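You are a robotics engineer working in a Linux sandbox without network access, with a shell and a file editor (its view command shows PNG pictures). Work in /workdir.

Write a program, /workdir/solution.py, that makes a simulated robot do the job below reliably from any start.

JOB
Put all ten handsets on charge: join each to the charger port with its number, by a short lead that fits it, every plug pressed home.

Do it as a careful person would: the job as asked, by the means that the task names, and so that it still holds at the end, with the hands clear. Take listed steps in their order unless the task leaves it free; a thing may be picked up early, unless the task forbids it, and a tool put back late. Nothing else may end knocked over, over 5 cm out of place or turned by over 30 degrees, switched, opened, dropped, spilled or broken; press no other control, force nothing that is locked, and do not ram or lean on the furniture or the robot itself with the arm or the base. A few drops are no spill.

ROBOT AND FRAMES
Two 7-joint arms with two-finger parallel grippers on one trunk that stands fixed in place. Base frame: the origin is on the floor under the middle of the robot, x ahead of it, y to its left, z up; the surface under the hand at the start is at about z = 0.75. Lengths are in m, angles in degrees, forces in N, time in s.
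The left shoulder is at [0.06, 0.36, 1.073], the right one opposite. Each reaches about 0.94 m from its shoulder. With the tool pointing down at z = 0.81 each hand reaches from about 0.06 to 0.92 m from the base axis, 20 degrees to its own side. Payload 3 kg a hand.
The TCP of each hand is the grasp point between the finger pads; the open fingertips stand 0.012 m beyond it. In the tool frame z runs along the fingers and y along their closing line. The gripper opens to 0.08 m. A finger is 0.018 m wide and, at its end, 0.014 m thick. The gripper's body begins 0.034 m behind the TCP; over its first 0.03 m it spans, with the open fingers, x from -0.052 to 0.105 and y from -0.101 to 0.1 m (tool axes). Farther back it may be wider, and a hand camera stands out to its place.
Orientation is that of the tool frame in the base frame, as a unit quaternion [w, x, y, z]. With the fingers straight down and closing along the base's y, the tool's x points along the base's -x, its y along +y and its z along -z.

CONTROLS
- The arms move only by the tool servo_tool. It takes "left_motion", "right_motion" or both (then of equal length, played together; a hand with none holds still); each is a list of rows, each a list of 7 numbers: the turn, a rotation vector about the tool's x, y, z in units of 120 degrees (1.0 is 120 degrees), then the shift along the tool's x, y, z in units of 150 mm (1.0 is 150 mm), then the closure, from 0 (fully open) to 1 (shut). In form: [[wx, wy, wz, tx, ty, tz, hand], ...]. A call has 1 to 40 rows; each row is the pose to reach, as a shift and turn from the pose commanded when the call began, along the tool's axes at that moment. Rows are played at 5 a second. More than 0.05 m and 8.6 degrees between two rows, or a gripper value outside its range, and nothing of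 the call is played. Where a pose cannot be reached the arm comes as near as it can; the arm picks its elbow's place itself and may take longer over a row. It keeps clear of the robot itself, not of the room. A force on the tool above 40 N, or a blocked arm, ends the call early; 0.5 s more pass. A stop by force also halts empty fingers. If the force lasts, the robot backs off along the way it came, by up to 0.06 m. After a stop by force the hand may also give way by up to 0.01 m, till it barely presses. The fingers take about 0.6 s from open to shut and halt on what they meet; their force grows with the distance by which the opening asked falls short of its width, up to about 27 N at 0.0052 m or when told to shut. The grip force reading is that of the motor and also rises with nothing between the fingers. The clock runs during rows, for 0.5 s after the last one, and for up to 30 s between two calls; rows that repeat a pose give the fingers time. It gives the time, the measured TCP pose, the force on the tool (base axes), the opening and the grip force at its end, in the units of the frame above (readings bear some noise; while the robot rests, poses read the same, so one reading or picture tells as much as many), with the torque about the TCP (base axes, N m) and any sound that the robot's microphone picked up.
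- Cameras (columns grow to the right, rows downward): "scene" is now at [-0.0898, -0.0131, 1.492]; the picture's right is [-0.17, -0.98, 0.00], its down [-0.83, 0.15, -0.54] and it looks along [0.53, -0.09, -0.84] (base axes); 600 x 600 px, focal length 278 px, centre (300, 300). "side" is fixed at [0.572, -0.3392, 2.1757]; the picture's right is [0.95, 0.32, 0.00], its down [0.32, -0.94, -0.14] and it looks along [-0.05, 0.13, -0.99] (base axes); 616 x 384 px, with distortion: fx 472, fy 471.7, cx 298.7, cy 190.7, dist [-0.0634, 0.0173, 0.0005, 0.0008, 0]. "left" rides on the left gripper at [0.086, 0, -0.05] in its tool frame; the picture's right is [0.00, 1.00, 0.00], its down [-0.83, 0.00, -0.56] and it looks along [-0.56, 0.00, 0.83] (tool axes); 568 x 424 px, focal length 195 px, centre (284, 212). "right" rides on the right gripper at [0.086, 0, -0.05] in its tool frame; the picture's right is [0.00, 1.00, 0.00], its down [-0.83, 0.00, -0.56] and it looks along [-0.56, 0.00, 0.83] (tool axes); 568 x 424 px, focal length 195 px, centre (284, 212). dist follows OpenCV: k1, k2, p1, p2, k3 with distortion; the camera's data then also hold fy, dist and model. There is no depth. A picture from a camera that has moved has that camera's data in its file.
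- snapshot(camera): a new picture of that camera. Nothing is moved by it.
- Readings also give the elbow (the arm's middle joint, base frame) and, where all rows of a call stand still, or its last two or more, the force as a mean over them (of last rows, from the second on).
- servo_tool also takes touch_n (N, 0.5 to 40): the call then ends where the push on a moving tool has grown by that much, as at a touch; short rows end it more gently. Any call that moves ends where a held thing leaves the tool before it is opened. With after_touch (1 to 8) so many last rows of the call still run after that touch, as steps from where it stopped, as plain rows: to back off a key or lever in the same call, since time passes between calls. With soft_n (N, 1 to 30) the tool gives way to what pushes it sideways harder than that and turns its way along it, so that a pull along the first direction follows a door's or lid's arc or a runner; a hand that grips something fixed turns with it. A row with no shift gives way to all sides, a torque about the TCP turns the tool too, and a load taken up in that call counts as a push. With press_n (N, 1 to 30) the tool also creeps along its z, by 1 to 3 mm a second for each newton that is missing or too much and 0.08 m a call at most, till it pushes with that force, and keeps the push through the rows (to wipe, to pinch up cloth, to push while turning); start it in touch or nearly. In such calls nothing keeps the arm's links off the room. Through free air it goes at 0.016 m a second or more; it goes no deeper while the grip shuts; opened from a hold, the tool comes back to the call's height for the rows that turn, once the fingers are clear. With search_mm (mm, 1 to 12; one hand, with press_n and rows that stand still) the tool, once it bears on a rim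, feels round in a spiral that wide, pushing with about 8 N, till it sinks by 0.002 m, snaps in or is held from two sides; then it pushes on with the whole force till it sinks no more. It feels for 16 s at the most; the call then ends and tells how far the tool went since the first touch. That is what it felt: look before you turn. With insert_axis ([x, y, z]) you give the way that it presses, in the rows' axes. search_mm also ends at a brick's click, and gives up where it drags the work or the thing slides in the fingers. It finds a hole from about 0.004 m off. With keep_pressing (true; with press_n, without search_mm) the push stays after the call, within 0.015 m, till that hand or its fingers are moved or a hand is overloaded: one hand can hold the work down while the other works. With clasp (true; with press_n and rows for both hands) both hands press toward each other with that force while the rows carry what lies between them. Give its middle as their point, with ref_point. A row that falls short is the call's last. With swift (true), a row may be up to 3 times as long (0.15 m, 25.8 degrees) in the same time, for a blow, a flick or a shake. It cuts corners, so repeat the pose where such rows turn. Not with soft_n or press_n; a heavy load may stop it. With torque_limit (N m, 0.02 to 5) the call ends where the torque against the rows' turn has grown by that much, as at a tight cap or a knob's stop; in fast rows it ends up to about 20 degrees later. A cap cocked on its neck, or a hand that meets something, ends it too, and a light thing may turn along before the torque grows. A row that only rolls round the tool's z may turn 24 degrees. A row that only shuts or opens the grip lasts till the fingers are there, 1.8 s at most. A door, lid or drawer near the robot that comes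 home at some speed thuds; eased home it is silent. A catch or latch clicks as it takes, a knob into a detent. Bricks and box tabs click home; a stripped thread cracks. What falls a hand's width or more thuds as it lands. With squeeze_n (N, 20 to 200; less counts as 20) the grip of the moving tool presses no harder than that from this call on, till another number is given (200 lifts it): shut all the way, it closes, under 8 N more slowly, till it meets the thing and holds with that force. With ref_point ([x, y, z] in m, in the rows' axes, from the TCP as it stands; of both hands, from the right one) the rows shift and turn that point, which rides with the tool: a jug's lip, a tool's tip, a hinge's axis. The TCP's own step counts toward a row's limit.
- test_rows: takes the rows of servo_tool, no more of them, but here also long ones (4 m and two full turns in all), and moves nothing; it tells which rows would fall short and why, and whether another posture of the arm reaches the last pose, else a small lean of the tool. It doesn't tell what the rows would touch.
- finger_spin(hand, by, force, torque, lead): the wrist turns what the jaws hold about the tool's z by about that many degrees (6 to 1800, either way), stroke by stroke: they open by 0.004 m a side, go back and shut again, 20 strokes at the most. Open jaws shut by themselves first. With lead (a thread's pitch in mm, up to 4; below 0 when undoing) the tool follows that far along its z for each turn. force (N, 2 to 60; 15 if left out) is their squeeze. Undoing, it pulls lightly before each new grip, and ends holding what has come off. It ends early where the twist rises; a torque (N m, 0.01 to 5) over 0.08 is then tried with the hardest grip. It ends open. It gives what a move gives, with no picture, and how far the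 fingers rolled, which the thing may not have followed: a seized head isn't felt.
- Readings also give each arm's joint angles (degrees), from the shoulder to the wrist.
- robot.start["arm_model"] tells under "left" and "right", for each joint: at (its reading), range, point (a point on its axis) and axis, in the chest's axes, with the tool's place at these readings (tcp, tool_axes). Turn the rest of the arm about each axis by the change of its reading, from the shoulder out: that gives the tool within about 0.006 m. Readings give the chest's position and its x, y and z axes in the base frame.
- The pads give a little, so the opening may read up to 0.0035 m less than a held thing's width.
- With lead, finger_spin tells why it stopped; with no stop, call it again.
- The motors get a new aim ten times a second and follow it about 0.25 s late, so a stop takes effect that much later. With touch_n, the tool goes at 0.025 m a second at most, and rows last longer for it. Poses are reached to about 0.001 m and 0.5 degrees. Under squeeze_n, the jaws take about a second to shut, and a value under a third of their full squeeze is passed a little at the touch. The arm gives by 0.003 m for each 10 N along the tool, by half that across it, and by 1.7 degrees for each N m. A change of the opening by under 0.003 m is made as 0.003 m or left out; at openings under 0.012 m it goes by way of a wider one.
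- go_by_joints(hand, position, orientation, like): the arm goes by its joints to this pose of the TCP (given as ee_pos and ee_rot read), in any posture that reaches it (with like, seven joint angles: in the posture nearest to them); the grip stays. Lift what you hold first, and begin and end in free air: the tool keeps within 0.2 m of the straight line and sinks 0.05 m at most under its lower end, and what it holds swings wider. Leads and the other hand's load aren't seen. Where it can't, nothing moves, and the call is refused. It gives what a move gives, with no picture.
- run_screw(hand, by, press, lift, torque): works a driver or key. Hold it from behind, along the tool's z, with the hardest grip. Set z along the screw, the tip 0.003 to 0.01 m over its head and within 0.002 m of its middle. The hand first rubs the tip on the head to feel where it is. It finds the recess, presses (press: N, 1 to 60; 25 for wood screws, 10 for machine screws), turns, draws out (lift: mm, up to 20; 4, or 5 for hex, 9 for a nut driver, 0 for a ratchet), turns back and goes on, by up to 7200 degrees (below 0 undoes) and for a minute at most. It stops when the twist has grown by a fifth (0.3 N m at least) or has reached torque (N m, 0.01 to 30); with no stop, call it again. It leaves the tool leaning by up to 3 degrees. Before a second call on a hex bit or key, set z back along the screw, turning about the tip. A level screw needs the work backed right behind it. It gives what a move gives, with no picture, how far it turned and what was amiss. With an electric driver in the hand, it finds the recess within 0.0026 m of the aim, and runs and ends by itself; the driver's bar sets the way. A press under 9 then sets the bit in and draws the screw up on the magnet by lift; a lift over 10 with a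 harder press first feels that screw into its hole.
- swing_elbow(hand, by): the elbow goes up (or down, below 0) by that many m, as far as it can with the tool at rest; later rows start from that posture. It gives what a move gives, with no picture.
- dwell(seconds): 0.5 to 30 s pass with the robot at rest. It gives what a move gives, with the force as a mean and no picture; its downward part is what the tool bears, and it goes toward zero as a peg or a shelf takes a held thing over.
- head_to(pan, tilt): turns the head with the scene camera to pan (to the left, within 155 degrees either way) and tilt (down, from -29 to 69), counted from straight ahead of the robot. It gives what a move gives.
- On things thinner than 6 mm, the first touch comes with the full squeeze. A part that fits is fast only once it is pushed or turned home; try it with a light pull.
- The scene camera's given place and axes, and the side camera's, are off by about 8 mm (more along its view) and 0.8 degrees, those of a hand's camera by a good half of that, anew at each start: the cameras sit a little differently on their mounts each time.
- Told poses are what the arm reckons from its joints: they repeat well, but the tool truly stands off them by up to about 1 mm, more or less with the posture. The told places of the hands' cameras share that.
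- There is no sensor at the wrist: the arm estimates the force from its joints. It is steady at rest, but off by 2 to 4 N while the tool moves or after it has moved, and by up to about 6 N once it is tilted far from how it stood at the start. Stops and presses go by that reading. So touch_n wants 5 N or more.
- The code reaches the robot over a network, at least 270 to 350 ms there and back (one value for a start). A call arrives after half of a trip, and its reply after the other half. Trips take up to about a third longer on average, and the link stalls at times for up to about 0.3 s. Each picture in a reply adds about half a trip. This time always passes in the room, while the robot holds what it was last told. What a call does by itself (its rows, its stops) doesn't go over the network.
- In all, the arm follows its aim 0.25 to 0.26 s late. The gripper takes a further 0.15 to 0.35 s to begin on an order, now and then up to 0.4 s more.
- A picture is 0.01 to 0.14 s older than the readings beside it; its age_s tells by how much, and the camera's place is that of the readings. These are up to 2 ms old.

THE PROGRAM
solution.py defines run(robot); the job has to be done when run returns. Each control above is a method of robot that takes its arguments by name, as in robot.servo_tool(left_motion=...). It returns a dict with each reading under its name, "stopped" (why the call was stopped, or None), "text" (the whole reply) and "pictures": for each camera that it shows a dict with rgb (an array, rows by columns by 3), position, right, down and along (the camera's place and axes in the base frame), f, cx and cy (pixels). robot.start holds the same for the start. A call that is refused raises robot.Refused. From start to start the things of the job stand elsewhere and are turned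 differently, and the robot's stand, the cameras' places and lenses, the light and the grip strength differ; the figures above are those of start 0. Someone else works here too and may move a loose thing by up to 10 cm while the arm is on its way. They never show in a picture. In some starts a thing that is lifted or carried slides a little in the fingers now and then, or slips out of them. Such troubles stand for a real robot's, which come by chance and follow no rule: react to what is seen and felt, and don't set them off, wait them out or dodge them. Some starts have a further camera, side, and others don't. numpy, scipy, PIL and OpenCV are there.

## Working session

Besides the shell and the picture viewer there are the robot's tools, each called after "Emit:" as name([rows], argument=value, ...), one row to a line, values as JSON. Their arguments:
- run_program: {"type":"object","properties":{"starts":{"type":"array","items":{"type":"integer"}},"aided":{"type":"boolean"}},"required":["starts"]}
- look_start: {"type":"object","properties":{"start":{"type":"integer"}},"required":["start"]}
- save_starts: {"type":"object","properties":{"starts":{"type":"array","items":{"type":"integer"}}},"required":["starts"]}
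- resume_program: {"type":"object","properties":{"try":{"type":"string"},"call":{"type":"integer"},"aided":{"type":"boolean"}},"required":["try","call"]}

Start 0 reads:
t: 0.0
left_ee_pos: [0.5071, 0.1631, 1.0682]
left_ee_rot: [0.0, 0.001, 1.0, 0.0]
left_force: [0.0, 0.0, 0.0]
left_wrist_torque: [0.0, 0.0, 0.0]
left_gripper_width: 0.08
left_finger_force: 0.0
left_joint angles: [18.1, -9.9, 5.4, 130.2, 1.1, 59.6, 22.9]
left_elbow: [0.0831, 0.3441, 1.3981]
right_ee_pos: [0.4576, -0.2413, 1.0022]
right_ee_rot: [0.0, 0.001, 1.0, 0.0]
right_force: [0.0, 0.0, 0.0]
right_wrist_torque: [0.0, 0.0, 0.0]
right_gripper_width: 0.08
right_finger_force: 0.0
right_joint angles: [8.8, -17.7, 7.8, 148.6, 3.2, 49.0, 14.3]
right_elbow: [0.0399, -0.3521, 1.3989]
chest position: [0.0, -0.0002, 1.073]
chest axes: [[1.0, -0.0002, 0.0], [0.0002, 1.0, 0.0], [0.0, 0.0, 1.0]]
head pan, tilt: [-10.0, 57.2]
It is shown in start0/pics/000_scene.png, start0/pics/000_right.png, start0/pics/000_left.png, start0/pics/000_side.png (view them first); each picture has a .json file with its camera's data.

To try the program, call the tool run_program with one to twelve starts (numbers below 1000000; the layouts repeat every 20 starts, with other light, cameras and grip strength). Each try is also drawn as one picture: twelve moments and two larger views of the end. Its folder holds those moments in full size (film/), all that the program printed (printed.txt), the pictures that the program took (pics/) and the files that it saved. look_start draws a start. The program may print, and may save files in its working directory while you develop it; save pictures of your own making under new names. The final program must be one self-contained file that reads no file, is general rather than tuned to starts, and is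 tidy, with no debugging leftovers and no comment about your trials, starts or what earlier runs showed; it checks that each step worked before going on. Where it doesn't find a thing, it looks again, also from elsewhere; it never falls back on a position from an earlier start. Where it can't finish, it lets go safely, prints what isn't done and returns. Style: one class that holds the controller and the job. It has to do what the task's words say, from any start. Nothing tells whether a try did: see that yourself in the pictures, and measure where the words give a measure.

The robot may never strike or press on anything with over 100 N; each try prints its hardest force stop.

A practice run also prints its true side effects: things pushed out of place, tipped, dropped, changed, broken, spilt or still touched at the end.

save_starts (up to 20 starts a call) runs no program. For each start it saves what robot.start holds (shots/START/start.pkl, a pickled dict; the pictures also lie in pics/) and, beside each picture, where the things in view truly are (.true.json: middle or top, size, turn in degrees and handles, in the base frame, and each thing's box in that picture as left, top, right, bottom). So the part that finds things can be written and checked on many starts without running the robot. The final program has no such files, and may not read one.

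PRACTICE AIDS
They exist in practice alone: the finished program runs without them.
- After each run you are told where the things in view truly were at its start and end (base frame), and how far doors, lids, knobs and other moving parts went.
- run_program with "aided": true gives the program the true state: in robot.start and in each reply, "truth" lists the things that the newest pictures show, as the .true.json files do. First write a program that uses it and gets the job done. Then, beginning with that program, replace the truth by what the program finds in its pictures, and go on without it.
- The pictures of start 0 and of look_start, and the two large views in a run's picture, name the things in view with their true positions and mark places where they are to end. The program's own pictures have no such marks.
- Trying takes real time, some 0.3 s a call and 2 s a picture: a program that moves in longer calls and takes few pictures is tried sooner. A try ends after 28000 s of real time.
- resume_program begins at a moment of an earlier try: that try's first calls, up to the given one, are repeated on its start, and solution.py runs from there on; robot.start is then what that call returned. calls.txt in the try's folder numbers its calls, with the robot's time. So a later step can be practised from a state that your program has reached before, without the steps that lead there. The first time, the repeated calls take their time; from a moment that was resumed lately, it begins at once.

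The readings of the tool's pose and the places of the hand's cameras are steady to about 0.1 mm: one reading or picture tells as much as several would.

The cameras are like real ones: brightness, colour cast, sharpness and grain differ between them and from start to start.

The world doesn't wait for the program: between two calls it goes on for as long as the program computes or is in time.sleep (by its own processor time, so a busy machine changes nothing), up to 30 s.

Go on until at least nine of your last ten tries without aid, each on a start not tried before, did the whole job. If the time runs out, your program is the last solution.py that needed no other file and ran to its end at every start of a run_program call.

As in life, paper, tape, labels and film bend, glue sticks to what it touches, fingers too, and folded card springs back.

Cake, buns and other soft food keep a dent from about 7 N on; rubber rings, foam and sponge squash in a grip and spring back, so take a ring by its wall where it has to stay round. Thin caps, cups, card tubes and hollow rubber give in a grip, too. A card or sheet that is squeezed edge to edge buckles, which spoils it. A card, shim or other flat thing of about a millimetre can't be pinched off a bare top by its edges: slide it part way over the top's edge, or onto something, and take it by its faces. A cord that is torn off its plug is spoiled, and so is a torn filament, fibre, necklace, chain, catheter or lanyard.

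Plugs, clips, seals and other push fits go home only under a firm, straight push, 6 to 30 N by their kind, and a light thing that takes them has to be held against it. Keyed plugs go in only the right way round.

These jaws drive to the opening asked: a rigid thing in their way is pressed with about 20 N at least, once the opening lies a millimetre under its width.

```bash
cd /workdir; ls -laR . | head -50; cat start0/pics/*.json; nproc; free -g; python3 -c "import cv2, scipy, numpy; print(cv2.__version__, scipy.__version__, numpy.__version__)"
```

```text
.:
total 16
drwxr-xr-x  4 agent agent 4096 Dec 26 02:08 .
drwxr-xr-x 22 root  root  4096 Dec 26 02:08 ..
drwxr-xr-x  2 agent agent 4096 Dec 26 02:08 pics
drwxr-xr-x  3 agent agent 4096 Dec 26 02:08 start0

./pics:
total 8
drwxr-xr-x 2 agent agent 4096 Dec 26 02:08 .
drwxr-xr-x 4 agent agent 4096 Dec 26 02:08 ..

./start0:
total 12
drwxr-xr-x 3 agent agent 4096 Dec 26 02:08 .
drwxr-xr-x 4 agent agent 4096 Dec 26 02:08 ..
drwxr-xr-x 2 agent agent 4096 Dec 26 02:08 pics

./start0/pics:
total 1584
drwxr-xr-x 2 agent agent   4096 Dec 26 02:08 .
drwxr-xr-x 3 agent agent   4096 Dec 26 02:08 ..
-rw-r--r-- 1 agent agent    195 Jan  1  1970 000_left.json
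-rw-r--r-- 1 agent agent 357214 Jan  1  1970 000_left.png
-rw-r--r-- 1 agent agent    190 Jan  1  1970 000_right.json
-rw-r--r-- 1 agent agent 327879 Jan  1  1970 000_right.png
-rw-r--r-- 1 agent agent    197 Jan  1  1970 000_scene.json
-rw-r--r-- 1 agent agent 528155 Jan  1  1970 000_scene.png
-rw-r--r-- 1 agent agent    274 Jan  1  1970 000_side.json
-rw-r--r-- 1 agent agent 375945 Jan  1  1970 000_side.png
{"position": [0.421, 0.1638, 1.1193], "right": [0.0009, 1.0, 0.0003], "down": [0.8262, -0.0008, 0.5633], "along": [0.5633, -0.0003, -0.8262], "f": 194.8, "cx": 284.0, "cy": 212.0, "age_s": 0.045}{"position": [0.3711, -0.242, 1.053], "right": [0.0013, 1.0, 0.001], "down": [0.8267, -0.0016, 0.5627], "along": [0.5627, 0.0, -0.8267], "f": 194.8, "cx": 284.0, "cy": 212.0, "age_s": 0.034}{"position": [-0.0898, -0.0131, 1.492], "right": [-0.1734, -0.9849, 0.0], "down": [-0.8283, 0.1458, -0.541], "along": [0.5328, -0.0938, -0.841], "f": 278.2, "cx": 300.0, "cy": 300.0, "age_s": 0.02}{"position": [0.572, -0.3392, 2.1757], "right": [0.9465, 0.3227, 0.0], "down": [0.3195, -0.9369, -0.142], "along": [-0.0458, 0.1344, -0.9899], "f": 472.0, "cx": 298.7, "cy": 190.7, "fy": 471.7, "dist": [-0.0634, 0.0173, 0.0005, 0.0008, 0], "model": "radial", "age_s": 0.111}2
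               total        used        free      shared  buff/cache   available
Mem:               3           0           3           0           0           3
Swap:              0           0           0
4.12.0 1.16.1 2.3.5
```

View /workdir/start0/pics/000_scene.png

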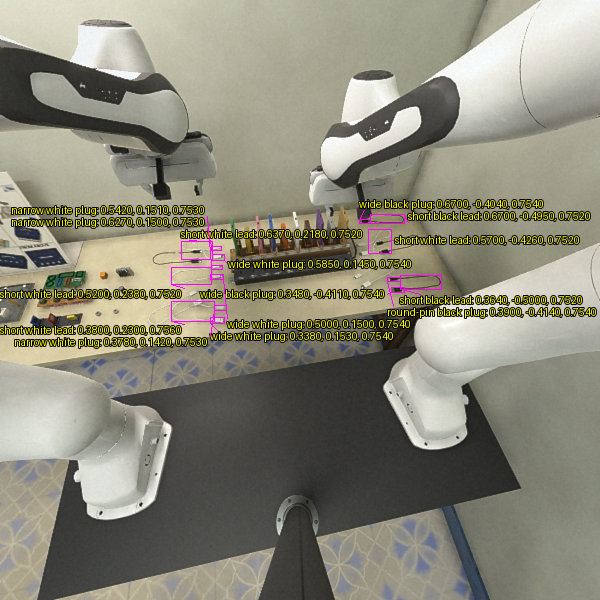

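View /workdir/start0/pics/000_right.png

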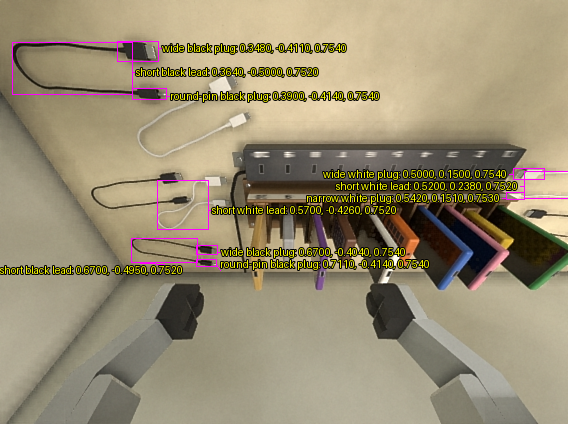

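View /workdir/start0/pics/000_left.png

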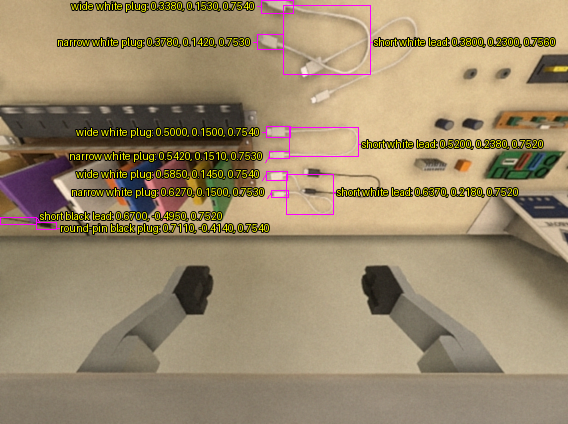

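View /workdir/start0/pics/000_side.png

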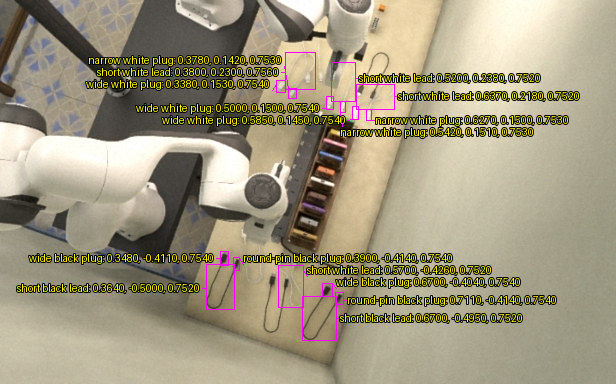

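Emit:
save_starts(starts=[0,1,2,3,4,5,6,7,8,9,10,11,12,13,14,15,16,17,18,19])

```text
shots/0: start.pkl, pics/000_scene.true.json, pics/000_right.true.json, pics/000_left.true.json, pics/000_side.true.json
shots/1: start.pkl, pics/000_scene.true.json, pics/000_right.true.json, pics/000_left.true.json, pics/000_side.true.json
shots/2: start.pkl, pics/000_scene.true.json, pics/000_right.true.json, pics/000_left.true.json, pics/000_side.true.json
shots/3: start.pkl, pics/000_scene.true.json, pics/000_right.true.json, pics/000_left.true.json, pics/000_side.true.json
shots/4: start.pkl, pics/000_scene.true.json, pics/000_right.true.json, pics/000_left.true.json, pics/000_side.true.json
shots/5: start.pkl, pics/000_scene.true.json, pics/000_right.true.json, pics/000_left.true.json, pics/000_side.true.json
shots/6: start.pkl, pics/000_scene.true.json, pics/000_right.true.json, pics/000_left.true.json, pics/000_side.true.json
shots/7: start.pkl, pics/000_scene.true.json, pics/000_right.true.json, pics/000_left.true.json, pics/000_side.true.json
shots/8: start.pkl, pics/000_scene.true.json, pics/000_right.true.json, pics/000_left.true.json, pics/000_side.true.json
shots/9: start.pkl, pics/000_scene.true.json, pics/000_right.true.json, pics/000_left.true.json, pics/000_side.true.json
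shots/10: start.pkl, pics/000_scene.true.json, pics/000_right.true.json, pics/000_left.true.json, pics/000_side.true.json
shots/11: start.pkl, pics/000_scene.true.json, pics/000_right.true.json, pics/000_left.true.json, pics/000_side.true.json
shots/12: start.pkl, pics/000_scene.true.json, pics/000_right.true.json, pics/000_left.true.json, pics/000_side.true.json
shots/13: start.pkl, pics/000_scene.true.json, pics/000_right.true.json, pics/000_left.true.json, pics/000_side.true.json
shots/14: start.pkl, pics/000_scene.true.json, pics/000_right.true.json, pics/000_left.true.json, pics/000_side.true.json
shots/15: start.pkl, pics/000_scene.true.json, pics/000_right.true.json, pics/000_left.true.json, pics/000_side.true.json
shots/16: start.pkl, pics/000_scene.true.json, pics/000_right.true.json, pics/000_left.true.json, pics/000_side.true.json
shots/17: start.pkl, pics/000_scene.true.json, pics/000_right.true.json, pics/000_left.true.json, pics/000_side.true.json
shots/18: start.pkl, pics/000_scene.true.json, pics/000_right.true.json, pics/000_left.true.json, pics/000_side.true.json
shots/19: start.pkl, pics/000_scene.true.json, pics/000_right.true.json, pics/000_left.true.json, pics/000_side.true.json
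```

Emit:
look_start(start=1)

```text
t: 0.0
left_ee_pos: [0.4792, 0.076, 1.0398]
left_ee_rot: [0.0, 0.0, 1.0, 0.0]
left_force: [0.0, 0.0, 0.0]
left_wrist_torque: [0.0, 0.0, 0.0]
left_gripper_width: 0.08
left_finger_force: 0.1
left_joint angles: [29.7, -5.0, 4.3, 129.3, 0.5, 55.7, 33.8]
left_elbow: [0.104, 0.3279, 1.395]
right_ee_pos: [0.5108, -0.3809, 1.0049]
right_ee_rot: [0.0, 0.0, 1.0, 0.0]
right_force: [0.0, 0.0, 0.0]
right_wrist_torque: [0.0, 0.0, 0.0]
right_gripper_width: 0.08
right_finger_force: 0.1
right_joint angles: [-4.3, -11.5, 1.7, 142.0, 0.4, 49.4, -3.0]
right_elbow: [0.0779, -0.359, 1.399]
chest position: [0.0, -0.0001, 1.0729]
chest axes: [[1.0, 0.0, 0.0], [0.0, 1.0, 0.0], [0.0, 0.0, 1.0]]
head pan, tilt: [-11.6, 48.6]
pictures: runs/002_start1/pics/000_scene.png, runs/002_start1/pics/000_right.png, runs/002_start1/pics/000_left.png, runs/002_start1/pics/000_side.png
```

```bash
cd /workdir; ls shots/0 shots/0/pics; cat shots/0/pics/000_right.true.json; echo; python3 -c "
import pickle
d=pickle.load(open('shots/0/start.pkl','rb'))
for k,v in d.items():
    if k=='pictures':
        for c,p in v.items(): print(c,{a:(b if a!='rgb' else b.shape) for a,b in p.items()})
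    else: print(k,':',v)
"
```

```text
shots/0:
pics
start.pkl

shots/0/pics:
000_left.json
000_left.png
000_left.true.json
000_right.json
000_right.png
000_right.true.json
000_scene.json
000_scene.png
000_scene.true.json
000_side.json
000_side.png
000_side.true.json
{"time_s": 0.0, "things": [{"name": "short white lead", "centre": [0.637, 0.218, 0.752], "corners": [[0.679, 0.252, 0.752], [0.659, 0.268, 0.752], [0.583, 0.164, 0.754], [0.625, 0.167, 0.753]], "top_z": 0.754}, {"name": "wide white plug", "centre": [0.585, 0.145, 0.754], "size": [0.008, 0.016, 0.041], "yaw": -2.0, "tilt": 90, "foot_top_z": [0.75, 0.758]}, {"name": "narrow white plug", "centre": [0.627, 0.15, 0.753], "size": [0.007, 0.012, 0.036], "yaw": 107.0, "tilt": 90, "foot_top_z": [0.75, 0.757]}, {"name": "short black lead", "centre": [0.364, -0.5, 0.752], "corners": [[0.389, -0.433, 0.754], [0.347, -0.431, 0.754], [0.348, -0.556, 0.752], [0.378, -0.555, 0.752]], "top_z": 0.754, "box": [12, 42, 132, 94]}, {"name": "wide black plug", "centre": [0.348, -0.411, 0.754], "size": [0.008, 0.016, 0.041], "yaw": 87.0, "tilt": 90, "foot_top_z": [0.75, 0.758], "box": [117, 41, 158, 61]}, {"name": "round-pin black plug", "centre": [0.39, -0.414, 0.754], "size": [0.008, 0.011, 0.041], "yaw": -109.0, "tilt": 90, "foot_top_z": [0.75, 0.758], "box": [132, 88, 166, 99]}, {"name": "short white lead", "centre": [0.52, 0.238, 0.752], "corners": [[0.542, 0.168, 0.753], [0.534, 0.289, 0.752], [0.502, 0.288, 0.752], [0.5, 0.17, 0.754]], "top_z": 0.754, "box": [524, 171, 568, 198]}, {"name": "wide white plug", "centre": [0.5, 0.15, 0.754], "size": [0.008, 0.016, 0.041], "yaw": -89.0, "tilt": 90, "foot_top_z": [0.75, 0.758], "box": [513, 168, 544, 179]}, {"name": "narrow white plug", "centre": [0.542, 0.151, 0.753], "size": [0.007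, 0.012, 0.036], "yaw": 93.0, "tilt": 90, "foot_top_z": [0.75, 0.757], "box": [506, 192, 524, 199]}, {"name": "short white lead", "centre": [0.38, 0.23, 0.756], "corners": [[0.412, 0.268, 0.759], [0.372, 0.281, 0.755], [0.343, 0.172, 0.754], [0.383, 0.159, 0.753]], "top_z": 0.762}, {"name": "wide white plug", "centre": [0.338, 0.153, 0.754], "size": [0.008, 0.016, 0.041], "yaw": -105.0, "tilt": 90, "foot_top_z": [0.75, 0.758]}, {"name": "narrow white plug", "centre": [0.378, 0.142, 0.753], "size": [0.007, 0.012, 0.036], "yaw": -79.0, "tilt": 90, "foot_top_z": [0.75, 0.757]}, {"name": "short black lead", "centre": [0.67, -0.495, 0.752], "corners": [[0.706, -0.433, 0.754], [0.665, -0.423, 0.754], [0.644, -0.546, 0.752], [0.674, -0.551, 0.752]], "top_z": 0.754, "box": [131, 238, 197, 262]}, {"name": "wide black plug", "centre": [0.67, -0.404, 0.754], "size": [0.008, 0.016, 0.041], "yaw": 77.0, "tilt": 90, "foot_top_z": [0.75, 0.758], "box": [196, 245, 217, 254]}, {"name": "round-pin black plug", "centre": [0.711, -0.414, 0.754], "size": [0.008, 0.011, 0.041], "yaw": -118.0, "tilt": 90, "foot_top_z": [0.75, 0.758], "box": [196, 259, 216, 266]}, {"name": "short white lead", "centre": [0.57, -0.426, 0.752], "corners": [[0.614, -0.467, 0.752], [0.554, -0.373, 0.753], [0.512, -0.376, 0.754], [0.595, -0.479, 0.752]], "top_z": 0.754, "box": [157, 180, 208, 229]}]}
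stopped : None
text : t: 0.0
left_ee_pos: [0.5071, 0.1631, 1.0682]
left_ee_rot: [0.0, 0.001, 1.0, 0.0]
left_force: [0.0, 0.0, 0.0]
left_wrist_torque: [0.0, 0.0, 0.0]
left_gripper_width: 0.08
left_finger_force: 0.0
left_joint angles: [18.1, -9.9, 5.4, 130.2, 1.1, 59.6, 22.9]
left_elbow: [0.0831, 0.3441, 1.3981]
right_ee_pos: [0.4576, -0.2413, 1.0022]
right_ee_rot: [0.0, 0.001, 1.0, 0.0]
right_force: [0.0, 0.0, 0.0]
right_wrist_torque: [0.0, 0.0, 0.0]
right_gripper_width: 0.08
right_finger_force: 0.0
right_joint angles: [8.8, -17.7, 7.8, 148.6, 3.2, 49.0, 14.3]
right_elbow: [0.0399, -0.3521, 1.3989]
chest position: [0.0, -0.0002, 1.073]
chest axes: [[1.0, -0.0002, 0.0], [0.0002, 1.0, 0.0], [0.0, 0.0, 1.0]]
head pan, tilt: [-10.0, 57.2]
t : 0.0
left_ee_pos : [0.5071, 0.1631, 1.0682]
left_ee_rot : [0.0, 0.001, 1.0, 0.0]
left_force : [0.0, 0.0, 0.0]
left_wrist_torque : [0.0, 0.0, 0.0]
left_gripper_width : 0.08
left_finger_force : 0.0
left_joint angles : [18.1, -9.9, 5.4, 130.2, 1.1, 59.6, 22.9]
left_elbow : [0.0831, 0.3441, 1.3981]
right_ee_pos : [0.4576, -0.2413, 1.0022]
right_ee_rot : [0.0, 0.001, 1.0, 0.0]
right_force : [0.0, 0.0, 0.0]
right_wrist_torque : [0.0, 0.0, 0.0]
right_gripper_width : 0.08
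right_finger_force : 0.0
right_joint angles : [8.8, -17.7, 7.8, 148.6, 3.2, 49.0, 14.3]
right_elbow : [0.0399, -0.3521, 1.3989]
chest position : [0.0, -0.0002, 1.073]
chest axes : [[1.0, -0.0002, 0.0], [0.0002, 1.0, 0.0], [0.0, 0.0, 1.0]]
head pan, tilt : [-10.0, 57.2]
scene {'position': array([-0.0898, -0.0131,  1.492 ]), 'right': array([-0.1734, -0.9849,  0.    ]), 'down': array([-0.8283,  0.1458, -0.541 ]), 'along': array([ 0.5328, -0.0938, -0.841 ]), 'f': 278.2, 'cx': 300.0, 'cy': 300.0, 'age_s': 0.02, 'rgb': (600, 600, 3)}
right {'position': array([ 0.3711, -0.242 ,  1.053 ]), 'right': array([0.0013, 1.    , 0.001 ]), 'down': array([ 0.8267, -0.0016,  0.5627]), 'along': array([ 0.5627,  0.    , -0.8267]), 'f': 194.8, 'cx': 284.0, 'cy': 212.0, 'age_s': 0.034, 'rgb': (424, 568, 3)}
left {'position': array([0.421 , 0.1638, 1.1193]), 'right': array([9.e-04, 1.e+00, 3.e-04]), 'down': array([ 8.262e-01, -8.000e-04,  5.633e-01]), 'along': array([ 5.633e-01, -3.000e-04, -8.262e-01]), 'f': 194.8, 'cx': 284.0, 'cy': 212.0, 'age_s': 0.045, 'rgb': (424, 568, 3)}
side {'position': array([ 0.572 , -0.3392,  2.1757]), 'right': array([0.9465, 0.3227, 0.    ]), 'down': array([ 0.3195, -0.9369, -0.142 ]), 'along': array([-0.0458,  0.1344, -0.9899]), 'f': 472.0, 'cx': 298.7, 'cy': 190.7, 'fy': 471.7, 'dist': array([-0.0634,  0.0173,  0.0005,  0.0008,  0.    ]), 'model': 'radial', 'age_s': 0.111, 'rgb': (384, 616, 3)}
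arm_model : {'left': {'at': [18.1, -9.86, 5.44, 130.21, 1.07, 59.59, 22.86], 'range': [[-164.0, 164.0], [-99.0, 99.0], [-164.0, 164.0], [6.0, 174.0], [-164.0, 164.0], [-33.0, 179.0], [-209.0, 119.0]], 'point': [[0.06, 0.36, 0.0], [0.06, 0.36, 0.0], [0.0086, 0.3768, 0.3113], [0.083, 0.3442, 0.3254], [0.426, 0.1976, 0.2023], [0.426, 0.1976, 0.2023], [0.5071, 0.1633, 0.0953]], 'axis': [[0.0, 0.0, -1.0], [0.3107, 0.9505, 0.0], [0.1628, -0.0532, -0.9852], [0.398, 0.9172, 0.0162], [-0.7945, 0.3358, 0.5059], [0.3894, 0.9211, 0.0002], [-0.0004, 0.0, 1.0]], 'slides': [False, False, False, False, False, False, False], 'tcp': [0.5071, 0.1633, -0.0047], 'tool_axes': [[-1.0, 0.0009, -0.0004], [0.0009, 1.0, 0.0], [0.0004, 0.0, -1.0]]}, 'right': {'at': [8.83, -17.73, 7.82, 148.64, 3.2, 48.98, 14.26], 'range': [[-164.0, 164.0], [-99.0, 99.0], [-164.0, 164.0], [6.0, 174.0], [-164.0, 164.0], [-33.0, 179.0], [-209.0, 119.0]], 'point': [[0.06, -0.36, 0.0], [0.06, -0.36, 0.0], [-0.0351, -0.3748, 0.301], [0.0401, -0.3517, 0.3259], [0.3723, -0.263, 0.136], [0.3723, -0.263, 0.136], [0.4576, -0.2413, 0.029]], 'axis': [[0.0, 0.0, 1.0], [-0.1534, 0.9882, 0.0], [-0.3009, -0.0467, 0.9525], [-0.28, 0.9591, -0.0414], [0.7314, 0.1852, -0.6564], [-0.2449, 0.9696, 0.0007], [-0.0002, 0.0007, -1.0]], 'slides': [False, False, False, False, False, False, False], 'tcp': [0.4575, -0.2413, -0.071], 'tool_axes': [[-1.0, 0.0014, 0.0002], [0.0014, 1.0, 0.0007], [-0.0002, 0.0007, -1.0]]}}
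```

View /workdir/runs/002_start1/pics/000_right.png

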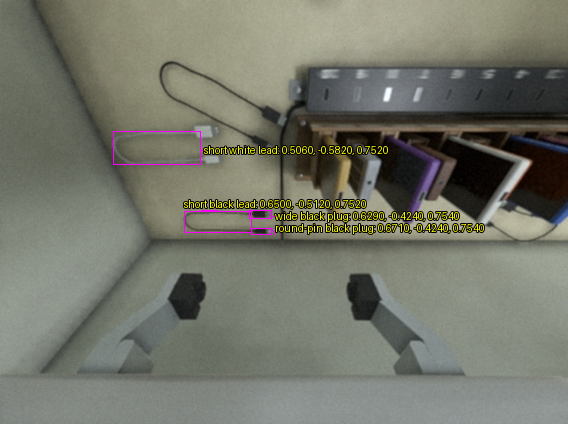

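```bash
cd /workdir; mkdir -p tmp; python3 -c "
import json,glob,collections
names=collections.Counter()
for s in range(20):
    allt={}
    for f in glob.glob(f'shots/{s}/pics/*.true.json'):
        d=json.load(open(f))
        for t in d['things']:
            allt[(t['name'],tuple(t.get('centre',[])))]=t
        ks=set(d.keys())
    print(s,len(allt),ks)
    for (n,c),t in allt.items(): names[(n,tuple(t.get('size',[])))]+=1
for k,v in names.items(): print(k,v)
"
python3 -c "
from PIL import Image
import numpy as np
for s in range(0,20,4):
    ims=[Image.open(f'shots/{k}/pics/000_scene.png').crop((100,150,500,400)).resize((800,500),Image.LANCZOS) for k in range(s,s+4)]
    W=Image.new('RGB',(1600,1000))
    for i,m in enumerate(ims): W.paste(m,((i%2)*800,(i//2)*500))
    W.save(f'tmp/scene_{s}.png')
Image.open('shots/0/pics/000_right.png').resize((568*3,424*3),Image.LANCZOS).save('tmp/r0.png')
"
```

```text
0 16 {'things', 'time_s'}
1 16 {'things', 'time_s'}
2 16 {'things', 'time_s'}
3 16 {'things', 'time_s'}
4 16 {'things', 'time_s'}
5 16 {'things', 'time_s'}
6 16 {'things', 'time_s'}
7 16 {'things', 'time_s'}
8 16 {'things', 'time_s'}
9 16 {'things', 'time_s'}
10 16 {'things', 'time_s'}
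11 16 {'things', 'time_s'}
12 16 {'things', 'time_s'}
13 16 {'things', 'time_s'}
14 16 {'things', 'time_s'}
15 16 {'things', 'time_s'}
16 16 {'things', 'time_s'}
17 16 {'things', 'time_s'}
18 16 {'things', 'time_s'}
19 16 {'things', 'time_s'}
('short white lead', ()) 80
('wide white plug', (0.008, 0.016, 0.041)) 60
('narrow white plug', (0.007, 0.012, 0.036)) 60
('short black lead', ()) 40
('wide black plug', (0.008, 0.016, 0.041)) 40
('round-pin black plug', (0.008, 0.011, 0.041)) 40
```

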